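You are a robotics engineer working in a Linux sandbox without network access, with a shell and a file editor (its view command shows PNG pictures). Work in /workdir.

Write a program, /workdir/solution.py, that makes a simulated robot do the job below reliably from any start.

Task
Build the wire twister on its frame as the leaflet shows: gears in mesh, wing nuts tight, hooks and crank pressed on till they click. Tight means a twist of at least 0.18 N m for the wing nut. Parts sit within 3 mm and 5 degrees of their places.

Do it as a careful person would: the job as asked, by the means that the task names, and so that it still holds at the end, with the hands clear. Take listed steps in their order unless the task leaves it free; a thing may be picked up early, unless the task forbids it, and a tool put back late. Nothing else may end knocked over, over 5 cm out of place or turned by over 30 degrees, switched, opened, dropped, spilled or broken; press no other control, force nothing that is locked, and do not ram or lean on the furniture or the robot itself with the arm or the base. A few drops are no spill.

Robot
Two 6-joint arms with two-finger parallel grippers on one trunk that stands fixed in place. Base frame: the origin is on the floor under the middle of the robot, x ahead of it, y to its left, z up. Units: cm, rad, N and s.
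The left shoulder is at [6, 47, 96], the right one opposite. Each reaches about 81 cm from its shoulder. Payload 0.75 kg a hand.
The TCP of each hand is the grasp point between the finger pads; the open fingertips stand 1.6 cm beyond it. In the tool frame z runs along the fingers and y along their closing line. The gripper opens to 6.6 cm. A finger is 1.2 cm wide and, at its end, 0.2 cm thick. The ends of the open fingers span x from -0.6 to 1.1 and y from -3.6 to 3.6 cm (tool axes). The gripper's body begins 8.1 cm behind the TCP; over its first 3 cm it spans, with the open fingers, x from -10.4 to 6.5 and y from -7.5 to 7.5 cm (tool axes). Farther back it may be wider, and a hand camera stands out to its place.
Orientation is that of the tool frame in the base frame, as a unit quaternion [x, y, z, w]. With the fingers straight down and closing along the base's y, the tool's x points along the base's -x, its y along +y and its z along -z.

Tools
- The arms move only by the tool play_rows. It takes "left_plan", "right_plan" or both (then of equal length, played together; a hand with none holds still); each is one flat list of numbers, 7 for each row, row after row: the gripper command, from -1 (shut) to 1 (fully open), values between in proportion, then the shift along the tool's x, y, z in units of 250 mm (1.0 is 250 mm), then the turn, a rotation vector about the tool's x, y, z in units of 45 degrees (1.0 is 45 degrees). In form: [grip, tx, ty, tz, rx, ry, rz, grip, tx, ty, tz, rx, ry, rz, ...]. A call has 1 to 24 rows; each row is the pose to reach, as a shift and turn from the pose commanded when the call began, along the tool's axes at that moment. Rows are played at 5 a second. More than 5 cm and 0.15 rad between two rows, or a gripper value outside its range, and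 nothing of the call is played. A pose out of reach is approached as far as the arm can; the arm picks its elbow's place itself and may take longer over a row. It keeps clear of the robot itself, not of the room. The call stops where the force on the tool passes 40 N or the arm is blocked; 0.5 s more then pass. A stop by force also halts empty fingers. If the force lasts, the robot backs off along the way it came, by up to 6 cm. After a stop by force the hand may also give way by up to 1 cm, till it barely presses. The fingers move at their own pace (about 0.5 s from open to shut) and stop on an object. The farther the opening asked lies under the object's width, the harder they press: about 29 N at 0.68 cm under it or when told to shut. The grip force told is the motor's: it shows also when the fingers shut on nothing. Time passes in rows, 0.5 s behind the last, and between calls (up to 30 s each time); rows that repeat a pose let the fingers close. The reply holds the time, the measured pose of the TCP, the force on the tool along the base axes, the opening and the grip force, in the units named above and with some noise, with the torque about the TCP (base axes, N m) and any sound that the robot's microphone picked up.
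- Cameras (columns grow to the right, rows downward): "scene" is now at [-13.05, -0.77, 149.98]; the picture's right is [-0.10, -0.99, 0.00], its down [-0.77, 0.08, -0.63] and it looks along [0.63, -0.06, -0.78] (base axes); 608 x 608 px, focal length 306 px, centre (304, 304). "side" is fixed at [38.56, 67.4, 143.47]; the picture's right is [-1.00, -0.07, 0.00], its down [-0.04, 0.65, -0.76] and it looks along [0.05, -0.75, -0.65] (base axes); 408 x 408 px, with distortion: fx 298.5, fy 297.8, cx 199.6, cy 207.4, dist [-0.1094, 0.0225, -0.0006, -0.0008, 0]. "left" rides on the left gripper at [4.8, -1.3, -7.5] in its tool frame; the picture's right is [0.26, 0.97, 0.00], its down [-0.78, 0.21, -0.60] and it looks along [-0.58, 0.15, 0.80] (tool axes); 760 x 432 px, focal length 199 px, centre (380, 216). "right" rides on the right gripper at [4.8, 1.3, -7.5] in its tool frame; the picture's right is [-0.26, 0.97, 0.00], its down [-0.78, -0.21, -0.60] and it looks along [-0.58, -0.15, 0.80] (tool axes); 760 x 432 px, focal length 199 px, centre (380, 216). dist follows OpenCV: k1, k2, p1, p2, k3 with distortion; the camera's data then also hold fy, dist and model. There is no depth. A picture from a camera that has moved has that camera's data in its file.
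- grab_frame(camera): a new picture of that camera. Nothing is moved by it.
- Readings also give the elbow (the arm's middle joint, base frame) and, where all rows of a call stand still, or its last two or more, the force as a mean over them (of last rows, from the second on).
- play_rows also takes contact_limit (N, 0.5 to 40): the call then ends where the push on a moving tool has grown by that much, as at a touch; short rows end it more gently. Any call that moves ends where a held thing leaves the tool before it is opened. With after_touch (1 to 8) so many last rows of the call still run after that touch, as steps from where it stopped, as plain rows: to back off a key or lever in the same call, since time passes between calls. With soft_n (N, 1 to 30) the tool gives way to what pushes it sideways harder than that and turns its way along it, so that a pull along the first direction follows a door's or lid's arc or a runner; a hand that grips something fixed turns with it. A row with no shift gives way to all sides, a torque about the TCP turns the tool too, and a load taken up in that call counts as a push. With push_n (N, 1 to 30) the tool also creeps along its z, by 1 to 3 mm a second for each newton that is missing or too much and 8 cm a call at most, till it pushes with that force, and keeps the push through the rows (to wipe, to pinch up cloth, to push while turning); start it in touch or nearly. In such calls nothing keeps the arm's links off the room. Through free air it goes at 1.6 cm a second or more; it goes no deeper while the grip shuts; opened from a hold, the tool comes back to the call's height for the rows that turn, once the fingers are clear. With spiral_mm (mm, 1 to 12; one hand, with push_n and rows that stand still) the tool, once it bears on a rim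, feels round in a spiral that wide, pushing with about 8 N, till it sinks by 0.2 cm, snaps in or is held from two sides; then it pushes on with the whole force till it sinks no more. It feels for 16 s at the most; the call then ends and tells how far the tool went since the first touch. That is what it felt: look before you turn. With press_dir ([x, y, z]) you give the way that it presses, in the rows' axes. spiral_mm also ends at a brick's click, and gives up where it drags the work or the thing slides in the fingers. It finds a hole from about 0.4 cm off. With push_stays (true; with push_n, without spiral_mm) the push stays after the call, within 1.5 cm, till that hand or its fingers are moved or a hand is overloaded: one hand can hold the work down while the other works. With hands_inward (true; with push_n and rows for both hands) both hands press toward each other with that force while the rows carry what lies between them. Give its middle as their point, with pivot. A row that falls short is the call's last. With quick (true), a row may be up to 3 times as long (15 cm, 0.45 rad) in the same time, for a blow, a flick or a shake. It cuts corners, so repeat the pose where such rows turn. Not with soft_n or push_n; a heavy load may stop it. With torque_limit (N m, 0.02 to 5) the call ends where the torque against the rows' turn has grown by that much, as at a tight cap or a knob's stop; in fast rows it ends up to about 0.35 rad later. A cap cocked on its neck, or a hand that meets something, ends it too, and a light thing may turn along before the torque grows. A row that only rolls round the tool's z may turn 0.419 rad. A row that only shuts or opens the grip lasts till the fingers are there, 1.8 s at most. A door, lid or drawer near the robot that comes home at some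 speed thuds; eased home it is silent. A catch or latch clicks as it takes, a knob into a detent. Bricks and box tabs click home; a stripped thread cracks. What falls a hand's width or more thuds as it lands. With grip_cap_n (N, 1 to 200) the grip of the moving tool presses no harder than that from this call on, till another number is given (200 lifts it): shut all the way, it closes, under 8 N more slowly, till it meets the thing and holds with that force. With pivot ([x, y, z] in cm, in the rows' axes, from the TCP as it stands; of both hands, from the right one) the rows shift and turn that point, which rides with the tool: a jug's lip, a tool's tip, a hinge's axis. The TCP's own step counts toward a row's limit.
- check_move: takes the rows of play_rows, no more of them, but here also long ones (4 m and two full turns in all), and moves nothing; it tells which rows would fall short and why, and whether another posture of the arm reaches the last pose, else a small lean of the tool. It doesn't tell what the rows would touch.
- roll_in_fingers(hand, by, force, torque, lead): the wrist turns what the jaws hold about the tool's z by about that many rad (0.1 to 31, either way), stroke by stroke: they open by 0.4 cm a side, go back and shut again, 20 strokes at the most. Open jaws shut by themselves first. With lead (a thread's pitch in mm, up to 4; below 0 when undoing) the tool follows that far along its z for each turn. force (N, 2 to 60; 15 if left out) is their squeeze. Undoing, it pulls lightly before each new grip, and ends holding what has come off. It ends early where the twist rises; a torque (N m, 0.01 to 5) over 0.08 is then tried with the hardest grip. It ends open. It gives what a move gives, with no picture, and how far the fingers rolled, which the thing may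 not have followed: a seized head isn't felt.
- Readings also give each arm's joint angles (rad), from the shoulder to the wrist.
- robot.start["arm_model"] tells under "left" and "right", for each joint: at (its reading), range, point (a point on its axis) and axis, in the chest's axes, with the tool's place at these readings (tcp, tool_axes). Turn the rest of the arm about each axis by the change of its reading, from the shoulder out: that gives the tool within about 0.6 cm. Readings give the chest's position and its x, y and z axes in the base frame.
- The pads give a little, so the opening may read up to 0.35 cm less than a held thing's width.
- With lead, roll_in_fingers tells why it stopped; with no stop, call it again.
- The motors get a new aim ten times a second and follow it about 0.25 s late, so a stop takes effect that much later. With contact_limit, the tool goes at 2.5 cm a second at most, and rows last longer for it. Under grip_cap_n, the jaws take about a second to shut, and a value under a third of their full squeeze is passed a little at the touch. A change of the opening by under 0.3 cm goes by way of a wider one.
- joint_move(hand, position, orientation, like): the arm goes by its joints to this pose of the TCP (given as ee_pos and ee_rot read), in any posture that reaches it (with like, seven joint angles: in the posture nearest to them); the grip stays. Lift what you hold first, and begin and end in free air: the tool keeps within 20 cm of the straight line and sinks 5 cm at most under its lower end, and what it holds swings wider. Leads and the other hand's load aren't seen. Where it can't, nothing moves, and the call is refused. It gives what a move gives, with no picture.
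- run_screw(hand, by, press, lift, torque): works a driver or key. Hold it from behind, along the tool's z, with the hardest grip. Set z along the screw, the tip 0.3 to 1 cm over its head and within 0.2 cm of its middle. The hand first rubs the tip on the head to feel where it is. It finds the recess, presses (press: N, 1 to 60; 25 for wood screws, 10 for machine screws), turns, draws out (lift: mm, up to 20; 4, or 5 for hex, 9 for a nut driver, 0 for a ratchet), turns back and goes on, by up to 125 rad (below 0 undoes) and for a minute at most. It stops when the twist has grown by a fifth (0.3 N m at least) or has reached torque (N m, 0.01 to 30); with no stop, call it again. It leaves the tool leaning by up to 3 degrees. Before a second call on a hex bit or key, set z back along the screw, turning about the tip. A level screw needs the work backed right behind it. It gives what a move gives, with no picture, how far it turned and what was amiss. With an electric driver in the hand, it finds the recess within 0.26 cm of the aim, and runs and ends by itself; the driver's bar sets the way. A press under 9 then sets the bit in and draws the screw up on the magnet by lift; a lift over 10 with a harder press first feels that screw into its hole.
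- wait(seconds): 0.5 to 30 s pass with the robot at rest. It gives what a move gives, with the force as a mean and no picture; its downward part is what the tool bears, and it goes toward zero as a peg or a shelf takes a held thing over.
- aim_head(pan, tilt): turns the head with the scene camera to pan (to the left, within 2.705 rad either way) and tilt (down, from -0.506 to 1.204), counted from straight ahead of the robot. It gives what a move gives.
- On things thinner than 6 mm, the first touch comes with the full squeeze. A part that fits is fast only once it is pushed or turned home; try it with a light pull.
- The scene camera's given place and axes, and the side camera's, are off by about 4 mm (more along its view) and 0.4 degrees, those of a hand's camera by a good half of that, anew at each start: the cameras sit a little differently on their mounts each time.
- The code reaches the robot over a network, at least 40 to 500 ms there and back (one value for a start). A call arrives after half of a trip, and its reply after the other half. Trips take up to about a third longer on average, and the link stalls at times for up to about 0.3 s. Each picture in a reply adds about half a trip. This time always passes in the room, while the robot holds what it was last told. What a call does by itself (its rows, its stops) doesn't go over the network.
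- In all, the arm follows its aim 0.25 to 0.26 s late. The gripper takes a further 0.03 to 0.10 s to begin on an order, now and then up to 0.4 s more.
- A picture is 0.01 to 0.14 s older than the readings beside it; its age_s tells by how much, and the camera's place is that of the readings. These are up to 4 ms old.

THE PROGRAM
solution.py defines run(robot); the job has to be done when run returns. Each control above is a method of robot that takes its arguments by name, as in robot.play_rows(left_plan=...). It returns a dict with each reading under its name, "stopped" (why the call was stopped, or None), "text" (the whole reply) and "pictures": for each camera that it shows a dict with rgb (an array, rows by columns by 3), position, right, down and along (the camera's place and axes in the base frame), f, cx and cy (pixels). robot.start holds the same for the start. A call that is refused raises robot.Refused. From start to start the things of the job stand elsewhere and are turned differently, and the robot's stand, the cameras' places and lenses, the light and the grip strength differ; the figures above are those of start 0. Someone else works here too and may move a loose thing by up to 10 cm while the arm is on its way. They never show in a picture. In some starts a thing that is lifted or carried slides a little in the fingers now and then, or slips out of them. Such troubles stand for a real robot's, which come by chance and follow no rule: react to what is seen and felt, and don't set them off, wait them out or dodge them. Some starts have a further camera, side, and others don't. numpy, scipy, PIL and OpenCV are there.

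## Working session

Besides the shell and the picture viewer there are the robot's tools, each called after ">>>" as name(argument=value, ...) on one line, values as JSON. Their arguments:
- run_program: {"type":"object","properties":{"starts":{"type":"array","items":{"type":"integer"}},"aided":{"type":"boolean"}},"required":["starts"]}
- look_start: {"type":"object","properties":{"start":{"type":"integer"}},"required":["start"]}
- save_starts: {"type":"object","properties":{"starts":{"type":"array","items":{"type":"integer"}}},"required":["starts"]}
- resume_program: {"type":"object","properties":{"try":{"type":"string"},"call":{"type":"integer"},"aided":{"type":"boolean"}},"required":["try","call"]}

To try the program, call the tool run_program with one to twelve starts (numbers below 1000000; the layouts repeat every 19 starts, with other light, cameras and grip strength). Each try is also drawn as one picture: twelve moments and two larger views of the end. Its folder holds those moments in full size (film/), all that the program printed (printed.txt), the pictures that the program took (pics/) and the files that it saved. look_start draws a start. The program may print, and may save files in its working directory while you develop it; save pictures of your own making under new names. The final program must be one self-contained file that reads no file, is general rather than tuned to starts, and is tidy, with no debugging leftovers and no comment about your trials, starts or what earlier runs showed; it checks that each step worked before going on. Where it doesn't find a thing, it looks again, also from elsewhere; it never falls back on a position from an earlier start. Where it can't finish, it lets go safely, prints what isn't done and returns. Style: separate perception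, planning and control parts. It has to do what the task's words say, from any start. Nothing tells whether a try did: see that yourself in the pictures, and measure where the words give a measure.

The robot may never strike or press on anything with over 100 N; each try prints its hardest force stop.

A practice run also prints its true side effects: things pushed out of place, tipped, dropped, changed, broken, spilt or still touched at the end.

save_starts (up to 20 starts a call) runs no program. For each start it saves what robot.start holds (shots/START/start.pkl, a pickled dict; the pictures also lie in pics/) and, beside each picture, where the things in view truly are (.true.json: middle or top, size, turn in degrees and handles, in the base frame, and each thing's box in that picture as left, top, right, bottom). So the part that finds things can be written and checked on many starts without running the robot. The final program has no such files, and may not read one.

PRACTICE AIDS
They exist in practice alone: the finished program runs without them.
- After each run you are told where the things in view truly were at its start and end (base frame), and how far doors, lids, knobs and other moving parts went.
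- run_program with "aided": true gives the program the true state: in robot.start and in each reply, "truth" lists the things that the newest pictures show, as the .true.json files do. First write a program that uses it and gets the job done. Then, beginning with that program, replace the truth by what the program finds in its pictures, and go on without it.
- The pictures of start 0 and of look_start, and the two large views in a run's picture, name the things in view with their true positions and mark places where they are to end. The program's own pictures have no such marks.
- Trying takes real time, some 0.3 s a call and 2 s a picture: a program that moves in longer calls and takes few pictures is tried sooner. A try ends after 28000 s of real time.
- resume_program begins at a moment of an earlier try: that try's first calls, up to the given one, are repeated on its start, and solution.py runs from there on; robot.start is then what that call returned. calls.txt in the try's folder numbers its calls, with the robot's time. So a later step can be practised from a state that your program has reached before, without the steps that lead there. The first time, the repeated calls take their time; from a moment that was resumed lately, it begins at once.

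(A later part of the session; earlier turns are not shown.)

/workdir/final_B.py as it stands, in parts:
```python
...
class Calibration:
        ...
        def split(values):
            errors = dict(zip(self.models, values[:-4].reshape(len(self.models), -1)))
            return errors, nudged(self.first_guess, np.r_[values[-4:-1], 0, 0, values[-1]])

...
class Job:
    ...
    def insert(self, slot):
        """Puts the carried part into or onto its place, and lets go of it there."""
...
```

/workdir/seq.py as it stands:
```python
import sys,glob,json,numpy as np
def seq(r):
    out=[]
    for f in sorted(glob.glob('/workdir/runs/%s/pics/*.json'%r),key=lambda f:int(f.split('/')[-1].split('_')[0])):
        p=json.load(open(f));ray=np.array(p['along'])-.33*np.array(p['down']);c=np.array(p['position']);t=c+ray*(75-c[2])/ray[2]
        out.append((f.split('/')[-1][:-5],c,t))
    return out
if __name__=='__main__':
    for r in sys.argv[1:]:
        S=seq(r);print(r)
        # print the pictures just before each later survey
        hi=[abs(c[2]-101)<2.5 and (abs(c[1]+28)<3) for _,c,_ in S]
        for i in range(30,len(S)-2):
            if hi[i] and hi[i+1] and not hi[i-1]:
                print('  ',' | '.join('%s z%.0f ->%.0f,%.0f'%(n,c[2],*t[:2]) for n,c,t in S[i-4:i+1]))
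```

```bash
cd /workdir && ls runs/042_start66/pics/*.png | sed 's/.*\///' | sort -n | awk -F_ '$1>1120 && $1<1400' | tr '\n' ' '; echo; ls runs/042_start65/pics/*.png | sed 's/.*\///' | sort -n | tr '\n' ' '; echo; sed -n 1770,1826p solution.py
```

```text
1128_right.png 1132_left.png 1134_left.png 1151_left.png 1155_right.png 1157_right.png 1172_left.png 1174_left.png 1180_left.png 1188_left.png 1190_left.png 1192_left.png 1194_left.png 1196_left.png 1198_left.png 1201_left.png 1204_left.png 1206_left.png 1208_left.png 1211_left.png 1214_left.png 1218_right.png 1221_right.png 1223_right.png 1226_left.png 1228_left.png 1230_left.png 1233_right.png 1235_right.png 1237_right.png 1239_right.png 1242_left.png 1244_left.png 1246_left.png 1248_left.png 1250_left.png 1252_left.png 1258_left.png 1260_left.png 1263_left.png 1265_left.png 1267_left.png 1270_left.png 1273_left.png 1277_left.png 1280_left.png 1283_left.png 1287_right.png 1289_right.png 1291_right.png 1294_left.png 1296_left.png 1298_left.png 1301_right.png 1303_right.png 1305_right.png 1307_right.png 1310_left.png 1312_left.png 1314_left.png 1316_left.png 1319_right.png 1321_right.png 1323_right.png 1325_right.png 1328_left.png 1330_left.png 1332_left.png 1334_left.png 1337_left.png 1340_left.png 1347_left.png 1354_left.png 
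000_left.png 000_right.png 000_scene.png 000_side.png 004_scene.png 007_left.png 009_left.png 012_left.png 014_left.png 017_left.png 019_left.png 022_left.png 027_right.png 029_right.png 032_right.png 034_right.png 038_right.png 041_right.png 043_right.png 048_right.png 050_right.png 053_right.png 057_left.png 059_left.png 062_left.png 066_right.png 068_right.png 071_right.png 073_right.png 077_left.png 079_left.png 082_left.png 084_left.png 088_right.png 090_right.png 092_right.png 095_right.png 098_left.png 101_left.png 103_left.png 105_left.png 109_right.png 111_right.png 122_right.png 132_right.png 134_right.png 136_right.png 143_right.png 152_right.png 155_right.png 157_right.png 166_right.png 175_right.png 180_left.png 182_left.png 190_left.png 199_left.png 203_left.png 205_left.png 215_left.png 222_left.png 227_right.png 229_right.png 235_right.png 245_right.png 247_right.png 249_right.png 257_right.png 265_right.png 268_right.png 270_right.png 276_right.png 284_right.png 286_right.png 288_right.png 294_right.png 305_right.png 307_right.png 309_right.png 317_right.png 324_right.png 330_left.png 332_left.png 339_left.png 348_left.png 350_left.png 352_left.png 366_right.png 368_right.png 375_right.png 383_right.png 387_left.png 389_left.png 402_right.png 406_left.png 409_left.png 411_left.png 413_left.png 416_left.png 420_left.png 424_left.png 426_left.png 432_left.png 439_left.png 447_left.png 454_left.png 462_left.png 475_left.png 479_right.png 481_right.png 487_right.png 495_right.png 589_right.png 599_right.png 603_left.png 605_left.png 624_left.png 629_right.png 631_right.png 646_left.png 648_left.png 655_left.png 665_left.png 751_left.png 761_left.png 766_left.png 768_left.png 783_left.png 788_right.png 790_right.png 800_right.png 811_right.png 814_right.png 816_right.png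 823_right.png 835_right.png 837_right.png 839_right.png 846_right.png 853_right.png 856_right.png 858_right.png 863_right.png 875_right.png 
        self.reply = reply
        self.joints = np.array(reply[f"{self.side}_joint angles"])[[0, 1, 3, 4, 5, 6]] * JOINT_SIGNS[self.side]
        self.read = pose(reply[f"{self.side}_ee_pos"], Rotation.from_quat(reply[f"{self.side}_ee_rot"]).as_matrix())
        self.opening = reply[f"{self.side}_opening"]
        self.clicked |= "snap" in reply["text"] or "click" in reply["text"]
        if reply["stopped"] or "out of reach" in reply["text"]:
            self.lose_aim()

    def lose_aim(self):
        """The commanded pose is kept by dead reckoning; after a stop it can only be guessed."""
        self.aim, self.aim_is_known = self.aim_for(solve_joints(self.side, self.read)), False

    @property
    def tool(self):
        return self.model.correction(self.joints) @ self.read

    def shoot(self):
        picture = self.robot.grab_frame(camera=self.side)["pictures"][self.side]
        if len(self.model.mounts) < 8:
            self.model.mounts.append(inverse(self.read) @ camera_pose(picture))
        return Shot(self.model, picture, self.joints, self.opening)

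    def aim_for(self, joints, heading=np.zeros(6), push=None):
        """The pose to command so that joints that turn this way come to these readings and push so."""
        levers = gravity_levers(joints)
        lag = self.FRICTION + self.LOAD_FRICTION * np.abs(levers) + np.where(heading > 0, *self.extra_lag)
        aim = joints - self.SAG * levers + heading * lag
        if push is not None:
            aim = aim + jacobian(joints)[:3].T @ push / 100 / self.STIFFNESS
        return forward(self.side, aim)

    def play(self, aims, **options):
        """Commands these poses, five a second, with further ones where a step is too long."""
        aims = list(aims)
        while aims:
            plan, last = [], self.aim
            while aims and len(plan) < 7 * self.MAX_ROWS:
                change = difference(aims[0], last)
                count = int(max(np.linalg.norm(change[:3]) / 4.8, np.linalg.norm(change[3:]) / 0.145)) + 1
                last = aims.pop(0) if count == 1 else nudged(last, change / count)
                step = inverse(self.aim) @ last
                plan += [2 * self.grip / FULL_OPENING - 1, *(step[:3, 3] / 25), *(turn_vector(step) / (np.pi / 4))]
            reply = self.robot.play_rows(**{f"{self.side}_plan": [float(value) for value in plan]}, **options)
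            self.aim = last
            self.take_in(reply)
            if reply["stopped"]:
                return False
        return True

    def trace(self, path, pushes=None, dwell=2, **options):
        """Follows a list of joint readings. Without pushes the joints are left relaxed at its end."""
        aims, heading, last = [], np.zeros(6), solve_joints(self.side, self.read)
        for index, joints in enumerate(path):
            heading = np.clip(heading + (joints - last) / 0.001, -1, 1)
            aims.append(self.aim_for(joints, heading, None if pushes is None else pushes[index]))
            last = joints
        aims += aims[-1:] * dwell
```

```bash
cd /workdir && cat > mont.py <<'E'
import sys,cv2,numpy as np
run=sys.argv[1];names=sys.argv[3:]
ims=[]
for n in names:
    im=cv2.imread(f'runs/{run}/pics/{n}.png')
    im=cv2.resize(im,(760,432))[:, 110:650]
    im=np.ascontiguousarray(im)
    cv2.putText(im,n,(4,18),0,.6,(0,255,255),2);ims.append(im)
while len(ims)%3: ims.append(np.zeros_like(ims[0]))
cv2.imwrite(sys.argv[2],np.vstack([np.hstack(ims[i:i+3]) for i in range(0,len(ims),3)]))
E
python3 mont.py 042_start66 v/s66.png 1180_left 1188_left 1190_left 1192_left 1208_left 1214_left 1277_left 1280_left 1283_left 1337_left 1340_left 1354_left
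python3 mont.py 042_start65 v/s65.png 330_left 332_left 339_left 348_left 350_left 352_left 366_right 368_right 387_left
sed -n 336,362p runs/042_start65/calls.txt
```

```text
336 647.9 s play_rows
337 649.1 s play_rows
338 651.3 s play_rows
339 651.3 s grab_frame
340 654.1 s play_rows
341 656.4 s joint_move
342 661.6 s play_rows
343 661.7 s grab_frame
344 664.2 s play_rows
345 664.3 s grab_frame
346 666.0 s play_rows
347 668.0 s play_rows
348 669.2 s play_rows
349 671.1 s play_rows
350 674.0 s play_rows
351 674.9 s play_rows
352 676.5 s play_rows
353 678.5 s play_rows
354 680.2 s play_rows
355 682.3 s joint_move
356 686.9 s play_rows
357 687.0 s grab_frame
358 689.4 s play_rows
359 691.2 s joint_move
360 695.8 s play_rows
361 695.8 s grab_frame
362 701.3 s play_rows
```

View /workdir/v/s66.png

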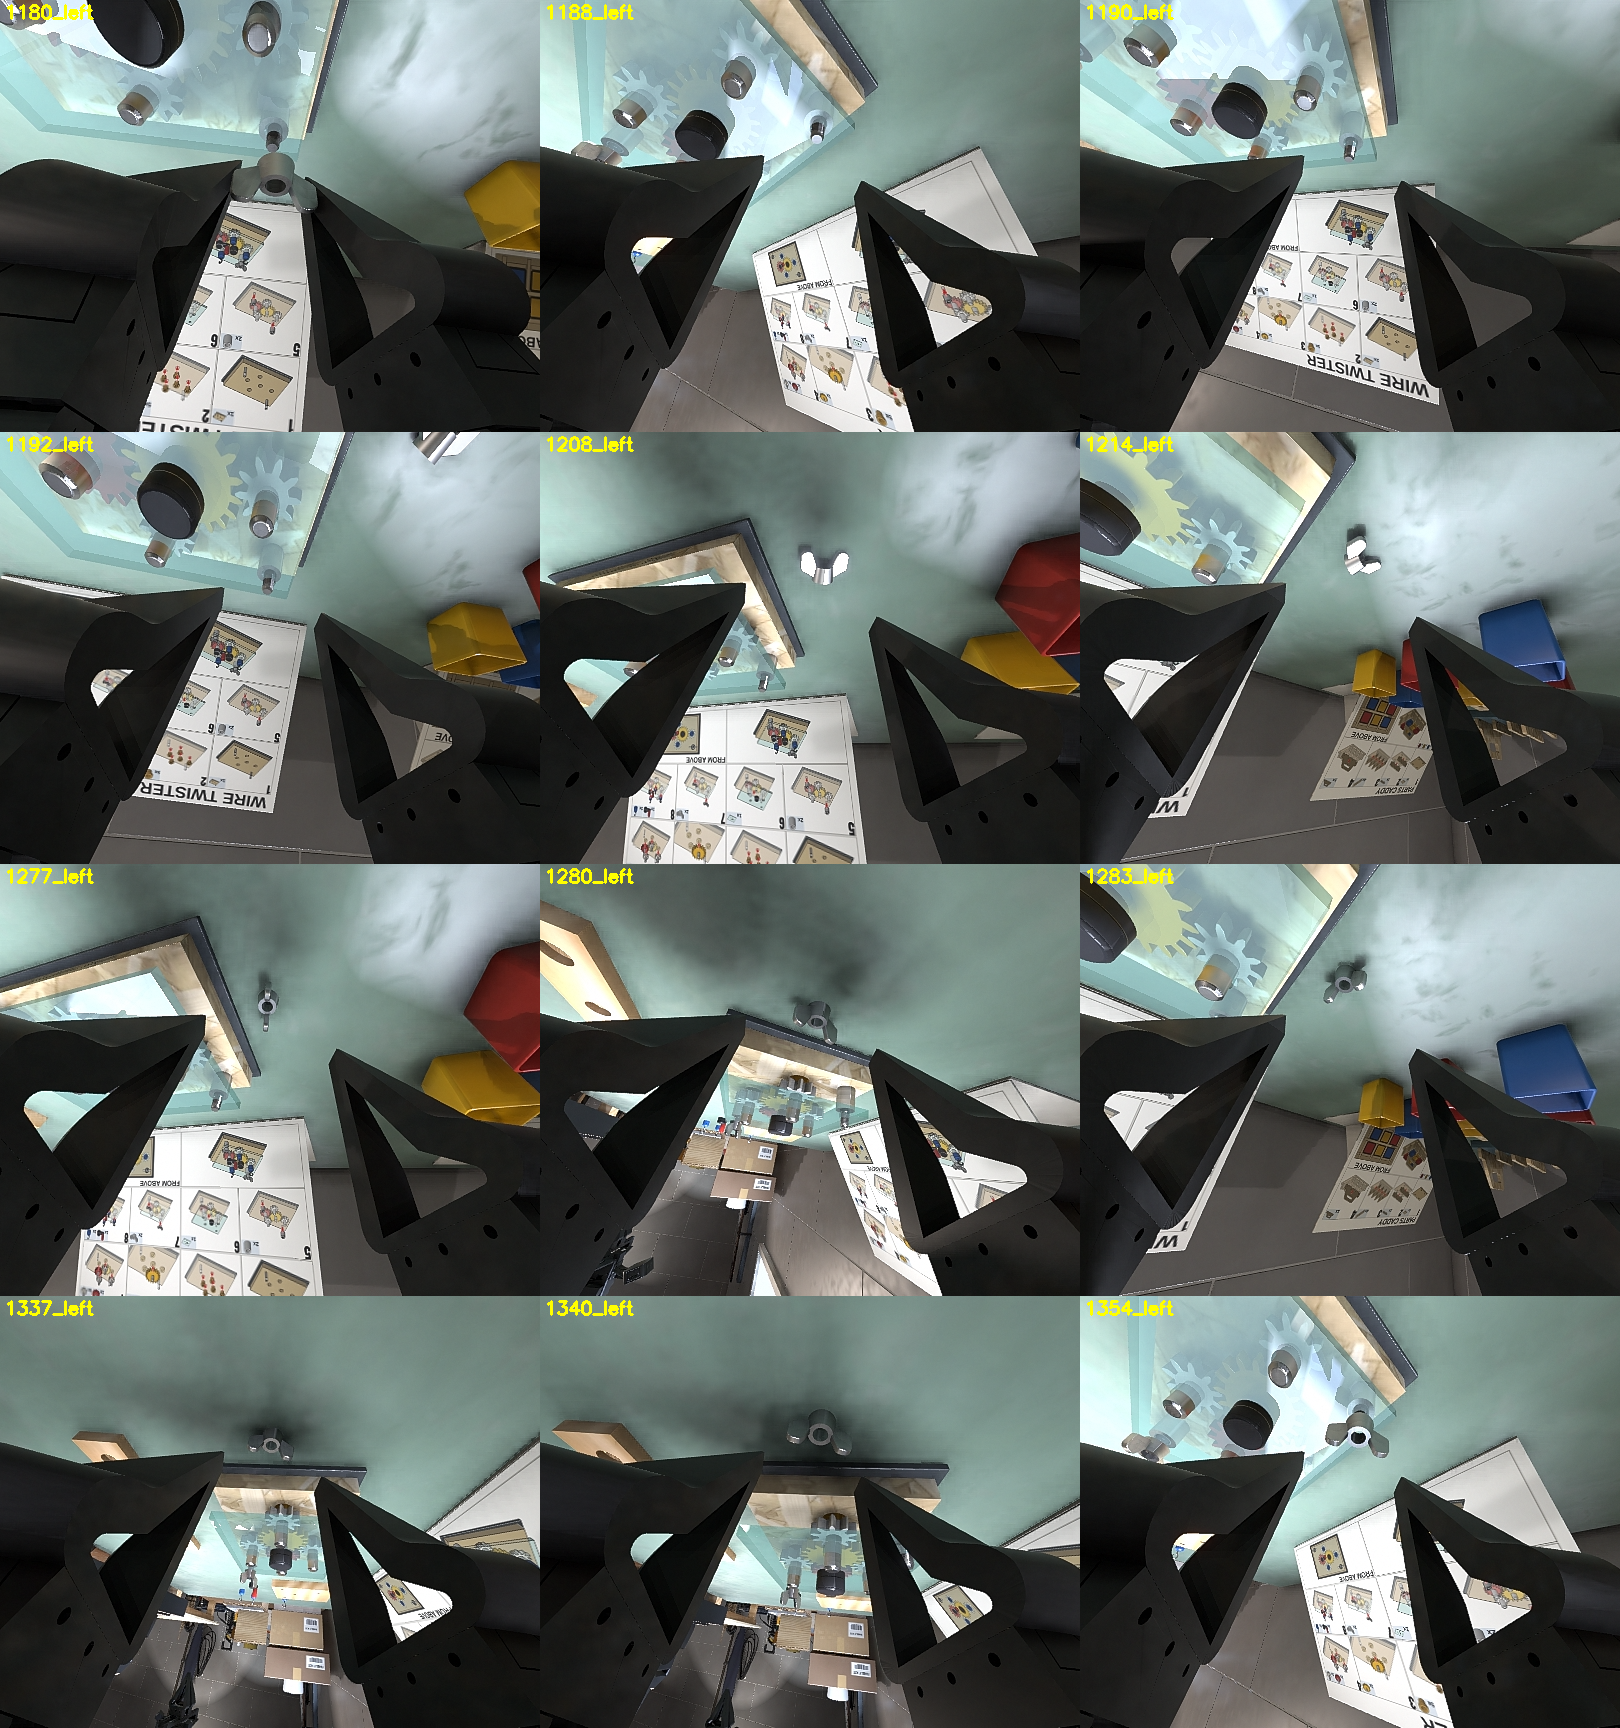

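View /workdir/v/s65.png

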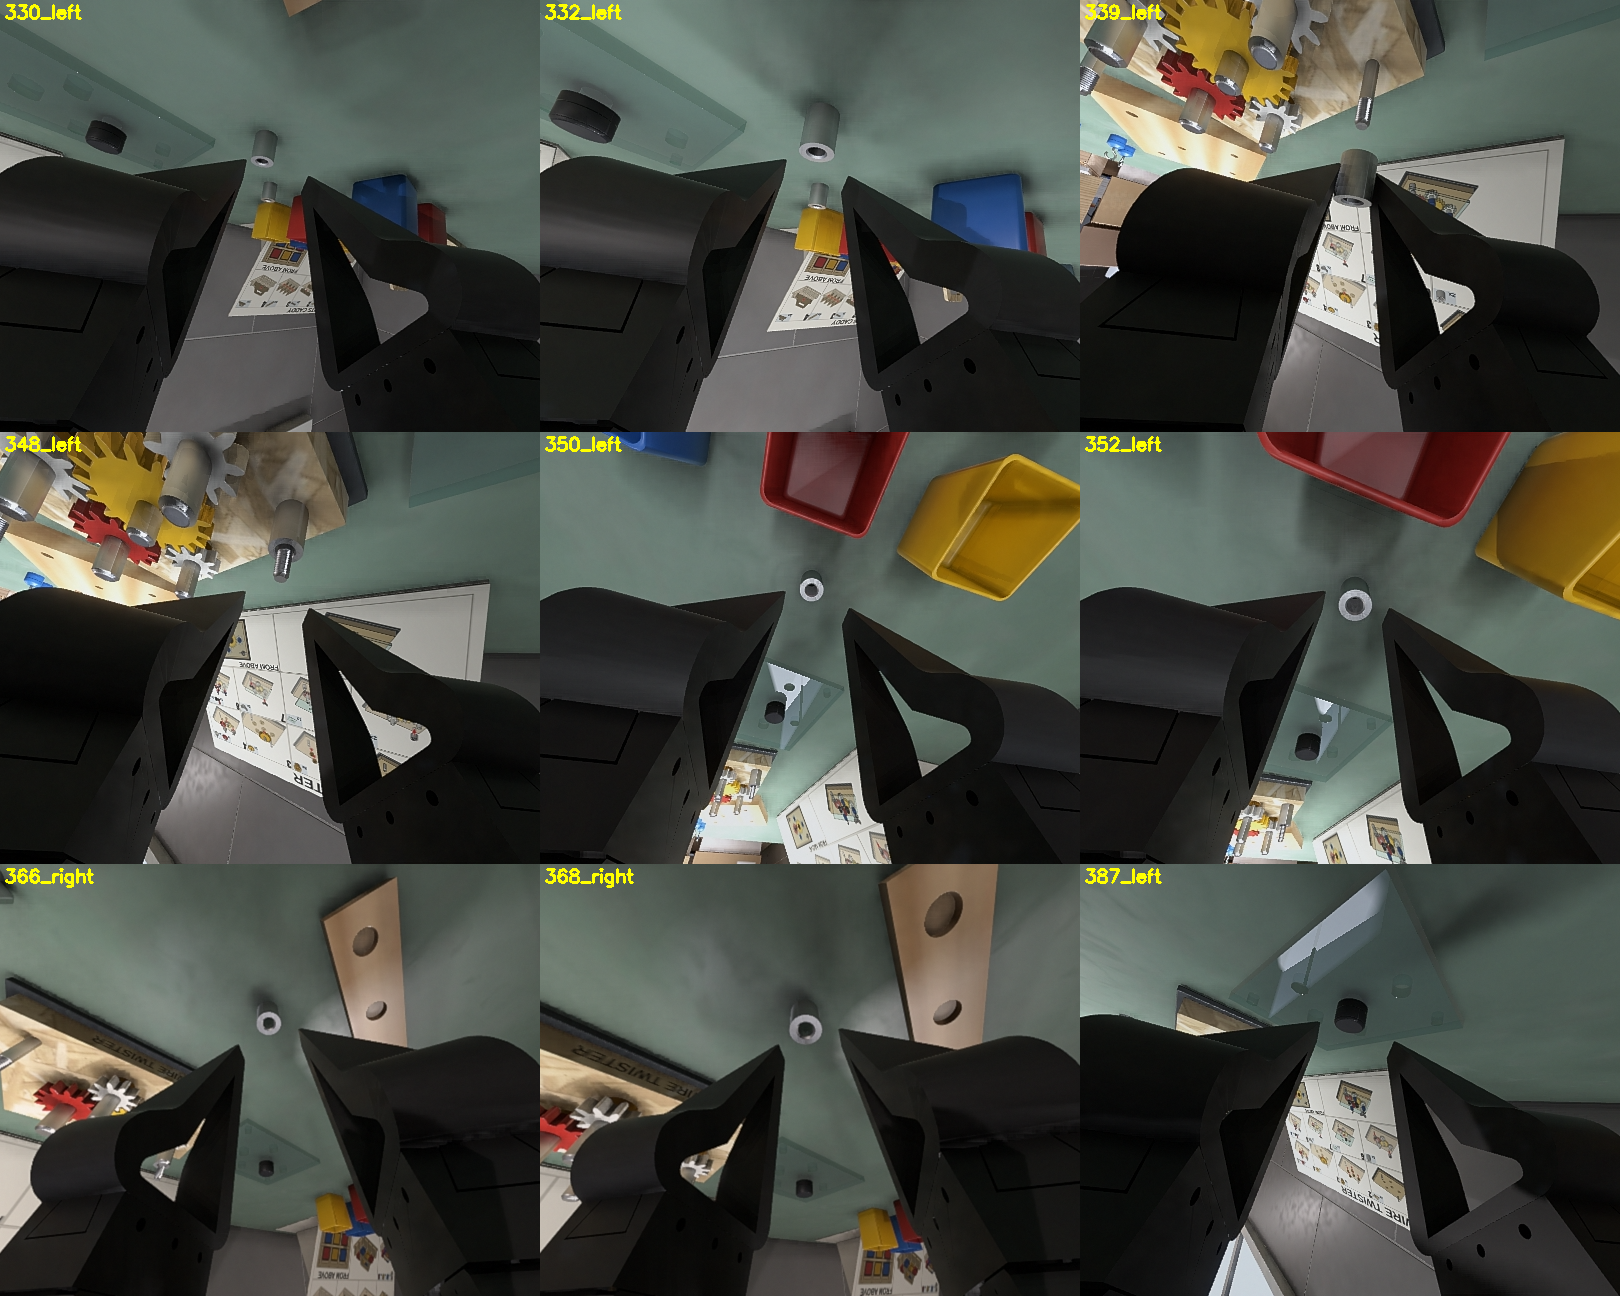

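```bash
cd /workdir && for s in 65 69 71 73; do echo -n "$s: "; grep joint_move runs/042_start$s/calls.txt | awk '{printf "%s ",$1}'; echo; done; python3 - <<'E'
import sys
sys.path.insert(0,'/workdir')
from seq import seq
for r in ['042_start65','042_start69']:
    S=[s for s in seq(r) if not s[0].startswith('000')]
    calls=[l.split() for l in open(f'/workdir/runs/{r}/calls.txt')]
    g=[c for c in calls if c[-1]=='grab_frame']
    print(r,len(S),len(g))
    if r.endswith('65'):
        for (n,c,t),k in zip(S,g):
            if 320<int(k[0])<450 or int(k[0])<45: print(k[0],k[1],n,c.round(0),t[:2].round(0))
E
```

```text
65: 1 2 20 43 50 59 68 77 86 148 191 286 321 341 355 359 428 536 546 570 588 692 702 724 814 
69: 1 2 20 43 50 59 68 77 86 148 189 287 322 343 365 466 476 496 511 615 625 644 732 
71: 1 2 20 43 50 112 154 253 293 313 337 439 449 470 485 587 597 616 705 
73: 1 2 20 43 50 59 68 77 86 127 189 287 324 347 369 472 482 505 521 632 642 663 748 
042_start65 140 140
4 4.5 004_scene [-13.  -0. 150.] [115.  -0.]
6 11.5 007_left [44.  5. 91.] [58. -6.]
8 15.7 009_left [49.  8. 93.] [56. -3.]
10 19.8 012_left [44.  6. 93.] [52.  1.]
12 23.7 014_left [44.  1. 93.] [55. -2.]
14 29.2 017_left [51. 10. 87.] [56. -5.]
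16 33.7 019_left [46.  5. 85.] [57. -5.]
18 38.1 022_left [42. -1. 86.] [58. -4.]
22 47.4 027_right [ 43. -14.  91.] [58. -4.]
24 51.6 029_right [46. -8. 93.] [57. -6.]
26 55.6 032_right [ 49. -11.  93.] [56. -5.]
28 59.5 034_right [ 50. -15.  92.] [56. -5.]
31 66.1 038_right [43. -8. 86.] [57. -7.]
33 71.0 041_right [ 46. -14.  85.] [58. -6.]
35 75.9 043_right [ 50. -19.  87.] [59. -2.]
38 85.6 048_right [ 33. -28. 102.] [ 39. -29.]
40 89.2 050_right [ 42. -28. 101.] [ 52. -29.]
42 92.9 053_right [ 49. -29.  99.] [ 66. -30.]
323 623.5 366_right [36. -5. 90.] [40.  0.]
325 625.9 368_right [37. -4. 86.] [40.  0.]
332 638.4 375_right [ 47. -15.  91.] [ 52. -11.]
339 651.3 383_right [ 47. -15.  90.] [ 52. -11.]
343 661.7 387_left [52. 28. 84.] [60. 16.]
345 664.3 389_left [55. 23. 82.] [61. 14.]
357 687.0 402_right [ 44. -14.  94.] [57. -4.]
361 695.8 406_left [53. 21. 92.] [58.  4.]
364 702.9 409_left [41.  2. 92.] [60.  6.]
366 707.4 411_left [45. 13. 93.] [59.  5.]
368 711.1 413_left [51. 18. 86.] [59. 14.]
371 717.4 416_left [57. 25. 85.] [59. 14.]
374 726.5 420_left [50.  9. 85.] [60. 15.]
377 761.2 424_left [51. 27. 82.] [62.  8.]
379 764.3 426_left [54. 21. 82.] [63.  5.]
385 776.6 432_left [51.  4. 87.] [ 61. -11.]
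392 793.0 439_left [51.  4. 87.] [ 61. -11.]
399 809.2 447_left [51.  4. 87.] [ 61. -10.]
406 825.3 454_left [51.  4. 86.] [ 61. -11.]
414 843.1 462_left [51.  3. 86.] [ 61. -10.]
426 865.8 475_left [50.  4. 87.] [ 62. -11.]
430 875.6 479_right [ 38. -15.  90.] [ 43. -17.]
432 878.0 481_right [ 39. -15.  86.] [ 43. -16.]
438 889.7 487_right [ 48. -17.  91.] [ 52. -11.]
445 901.5 495_right [ 47. -12.  93.] [ 53. -12.]
042_start69 127 127
```

```bash
cd /workdir && sed -n 2450,2544p solution.py
```

```text
            transfer = best_transfer(self.models, bench, [knob], shifted(knob.place, shift), True)
            if transfer is None:
                break
            hand = self.grip(transfer)
            start = hand.tool @ transfer.held
            hand.drag(shifted(hand.tool, shift))
            bench.frame = shifted(bench.frame, (hand.tool @ transfer.held - start)[:3, 3] * LEVEL)
            hand.let_go(transfer)
            if not self.lookout.track_frame(hand.shoot().view(), 1.5, 20 * DEG):
                self.lookout.seek_frame()
        if spacing(bench.frame, goal) > 3:
            raise Setback("the frame does not slide to its place")

    def tighten(self, slot):
        """Starts the wing nut on its stud, runs it down till it meets the cover, and draws it tight."""
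        bench, snug = self.bench, False
        if slot not in bench.built:
            self.install(slot)
        hand = self.lookout.use(nearer_side(bench.frame @ bench.seat(slot)))
        for _ in range(6):
            fork = Fork(hand, bench.frame @ bench.built.pop(slot).place)
            firm = fork.draw_tight() if snug else fork.run_down(bench.frame[2, 3] + slot.height)
            if not self.accept(slot, self.lookout.sight_slot(hand, slot)):
                raise Setback(f"the {slot.name} is not on its stud")
            low = bench.built[slot].place[2, 3] < slot.height + 0.2
            if firm and low and snug:
                return
            snug = low and (firm or snug)
        raise Setback(f"the {slot.name} does not get tight")

    def fit(self, slot):
        """One step of the leaflet. For a wing nut that is far off, the frame is drawn near and then back."""
        self.bench.lost, self.bench.mishaps = None, []
        if slot.kind is NUTS:
            home = self.bench.frame
            self.attempt(self.draw_frame, working_place(self.models, self.bench, slot))
            self.attempt(self.tighten, slot)
            self.attempt(self.draw_frame, home)
        else:
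            self.attempt(self.install, slot)
        self.done.append(slot)

    def free_hands(self):
        """Sets down a part that is still carried, and lets go of anything else."""
        if self.carried and self.hands[self.carried.side].holds(self.carried.width):
            self.set_down()
        elif self.carried:
            self.release()
        for hand in self.hands.values():
            if hand.grip == 0 and hand.opening > 0.3:
                hand.relax()
                hand.set_grip(hand.opening + SPARE_OPENING)

    def attempt(self, step, *arguments):
        """Takes a step; after a setback it frees the hands, looks for the frame and begins the step again."""
        for tried in range(self.TRIES):
            try:
                if tried:
                    self.free_hands()
                if tried and self.bench.frame is not None:
                    self.lookout.seek_frame()
                return step(*arguments)
            except Setback as setback:
                self.bench.stale |= self.carried is None
                if tried == self.TRIES - 1:
                    raise
                print(f"Setback: {setback}.")

    def steps(self):
        return ([(self.attempt, self.lookout.calibrate), (self.attempt, self.lookout.survey)]
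                + [(self.fit, slot) for slot in SLOTS])

    def build(self):
        for step, *arguments in self.steps():
            step(*arguments)

    def leave(self):
        """Lets go, clears the hands away, and tells what is not done."""
        try:
            self.free_hands()
            self.lookout.use(None)
        except Setback as setback:
            print(f"The hands are not parked: {setback}.")
        undone = [slot.name for slot in SLOTS if slot not in self.done]
        print(f"Not done: {', '.join(undone)}." if undone else "The wire twister is built.")


def run(robot):
    job = Job(robot)
    try:
        job.build()
    except (Setback, DeadEnd, robot.Refused) as setback:
        print(f"Giving up: {setback}.")
    finally:
        job.leave()
```

```bash
cd /workdir && python3 mont.py 042_start65 v/s65.png 387_left 389_left 402_right 406_left 411_left 413_left 416_left 424_left 432_left; ls runs/042_start65/film; sed -n 2310,2420p solution.py
```

```text
00_0s.png
01_65s.png
02_106s.png
03_177s.png
04_284s.png
05_446s.png
06_613s.png
07_845s.png
08_1047s.png
09_1292s.png
10_1520s.png
11_1847s.png
        except Setback:
            self.bench.mishaps.append(transfer.grasp())
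            raise
        return hand

    def pick(self, transfer):
        try:
            hand = self.grip(transfer)
        finally:
            self.bench.strike_off(transfer.part)
        self.carried = transfer
        hand.move(backed(hand.tool, 2.2), step=0.8)

    def carry(self, place, height):
        """Brings the carried part, low over the things on the way, to this height over a place; returns the hand."""
        transfer, hand = self.carried, self.hands[self.carried.side]
        if not hand.holds(transfer.width):
            raise Setback(f"a {transfer.part.kind.shape.name} has slipped out of the fingers")
        hand.travel(raised(place @ inverse(transfer.held), height), just_clear(self.bench, transfer.load()), 2.5)
        return hand

    def release(self):
        transfer, self.carried = self.carried, None
        hand = self.hands[transfer.side]
        self.bench.lost = hand.tool @ transfer.held
        hand.let_go(transfer)

    def set_down(self, place=None):
        """Sets the carried part on the table: at this place, or else on a free spot as nearly upright as can be."""
        transfer = self.carried
        if place is None:
            place = plan_landing(self.hands[transfer.side].model, self.bench, transfer)
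        self.carry(place, 1.4).lower(place @ inverse(transfer.held), 1.5)
        self.release()
        return Part(transfer.part.kind, place)

    def fetch(self, slot):
        """Picks up a part for the slot, after setting it down on the way as often as need be."""
        bench, kind = self.bench, slot.kind
        for _ in range(7):
            transfer, final = plan_fetch(self.models, bench, slot)
            if transfer is None:
                bench.mistaken.append(bench.stock(kind)[0])
                bench.strike_off(bench.mistaken[-1])
                raise Setback(f"no hand can take hold of a {kind.shape.name}")
            self.pick(transfer)
            if final:
                return
            part = self.set_down(None if transfer.end is None else transfer.arrival(transfer.end))
            if kind.stand or transfer.part.astray:
                part = self.lookout.examine(kind, part.middle)
            if part is None:
                raise Setback(f"a {kind.shape.name} is not where it was left")
            bench.loose.append(part)
        raise Setback(f"a {kind.shape.name} will not stand up")

    def insert(self, slot):
        """Puts the carried part into or onto its place, and lets go of it there."""
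        bench, kind, transfer = self.bench, slot.kind, self.carried
        twist = kind.shape.period / 3 if kind in MESHING else 1.5 * DEG * (kind is COVERS)
        hand = self.carry(transfer.arrival(bench.frame @ bench.seat(slot)), kind.depth + 1.4)
        for tried, feeler in enumerate(self.FEELERS):
            held, view = self.lookout.sight_held(hand, transfer, tried > 0 or transfer.part.astray)
            if lean_of(inverse(transfer.held) @ held) > 13 * DEG:
                transfer.held = held
                raise Setback(f"a {kind.shape.name} has tipped in the fingers")
            if not self.lookout.track_frame(view, least=0.18 if kind is COVERS else 0.3):
                raise Setback("the frame is not where it was")
            if kind in MESHING:
                self.lookout.sight_mesh(view)
            goal = transfer.arrival(bench.frame @ bench.seat(slot))
            seat = shifted(goal @ inverse(held), -feeler * about_z(azimuth_of(hand.tool))[:, 0])
            if kind is NUTS:
                home = hand.start_thread(seat, goal[:3, 3])
            elif kind in CLICKING:
                home = hand.snap_on(seat, kind.depth)
            else:
                home = hand.slide_in(seat, kind.depth, twist, goal[:3, 3])
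            if home:
                self.homed = slot
                return self.release()
            hand.relax()
            hand.move(raised(seat, kind.depth + 1.2), step=0.8)
        raise Setback(f"the {slot.name} does not go into its place")

    def accept(self, slot, place):
        """Records the part that was seen at this place as built, if it is low enough there."""
        kind = slot.kind
        if place is None or place[2, 3] > slot.height + (kind.depth + 0.25 if kind is NUTS else 0.45):
            return False
        self.bench.built[slot] = Part(kind, place if kind is NUTS else pose((*slot.spot, slot.height), place[:3, :3]))
        return True

    def recover(self, slot, everywhere):
        """Looks for a missing part in its slot if it was last known there, and round about; it may be home already."""
        bench, kind, place = self.bench, slot.kind, None
        seat = bench.frame @ bench.seat(slot)
        clue = seat if bench.lost is None else bench.lost
        if bench.lost is not None and spacing(bench.lost, seat) < 3:
            place = self.lookout.sight_slot(self.lookout.use(nearer_side(seat)), slot, near=False)
        if place is None:
            stray = self.lookout.hunt(kind, clue, everywhere)
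        else:
            stray = Part(kind, bench.frame @ place, astray=True)
        if stray:
            in_slot = spacing(stray.place, bench.frame @ bench.seat(slot)) < 0.4 and lean_of(stray.place) < 5 * DEG
            may_be_home = in_slot and (kind not in CLICKING or slot is self.homed)
            if not (may_be_home and self.accept(slot, inverse(bench.frame) @ stray.place)):
                bench.loose.append(stray)

    def restock(self, slot):
```

View /workdir/v/s65.png

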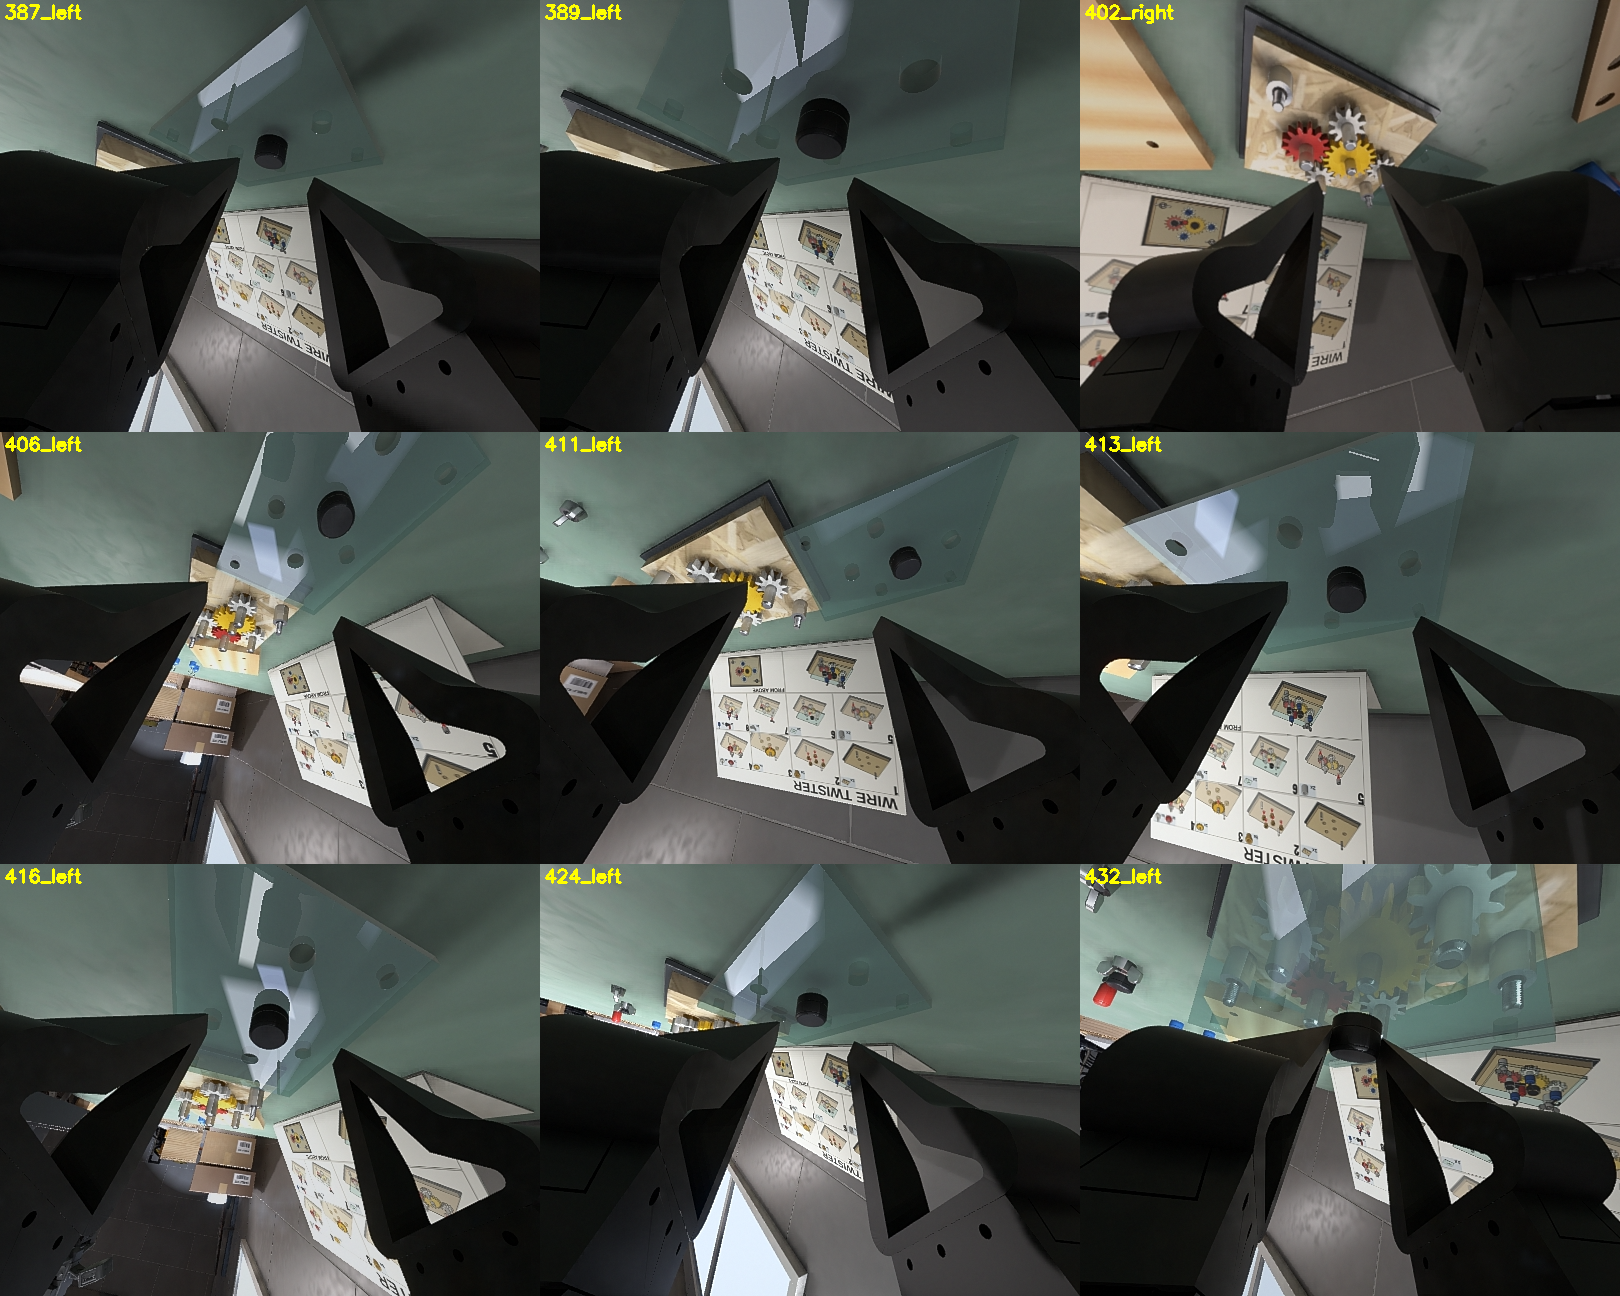

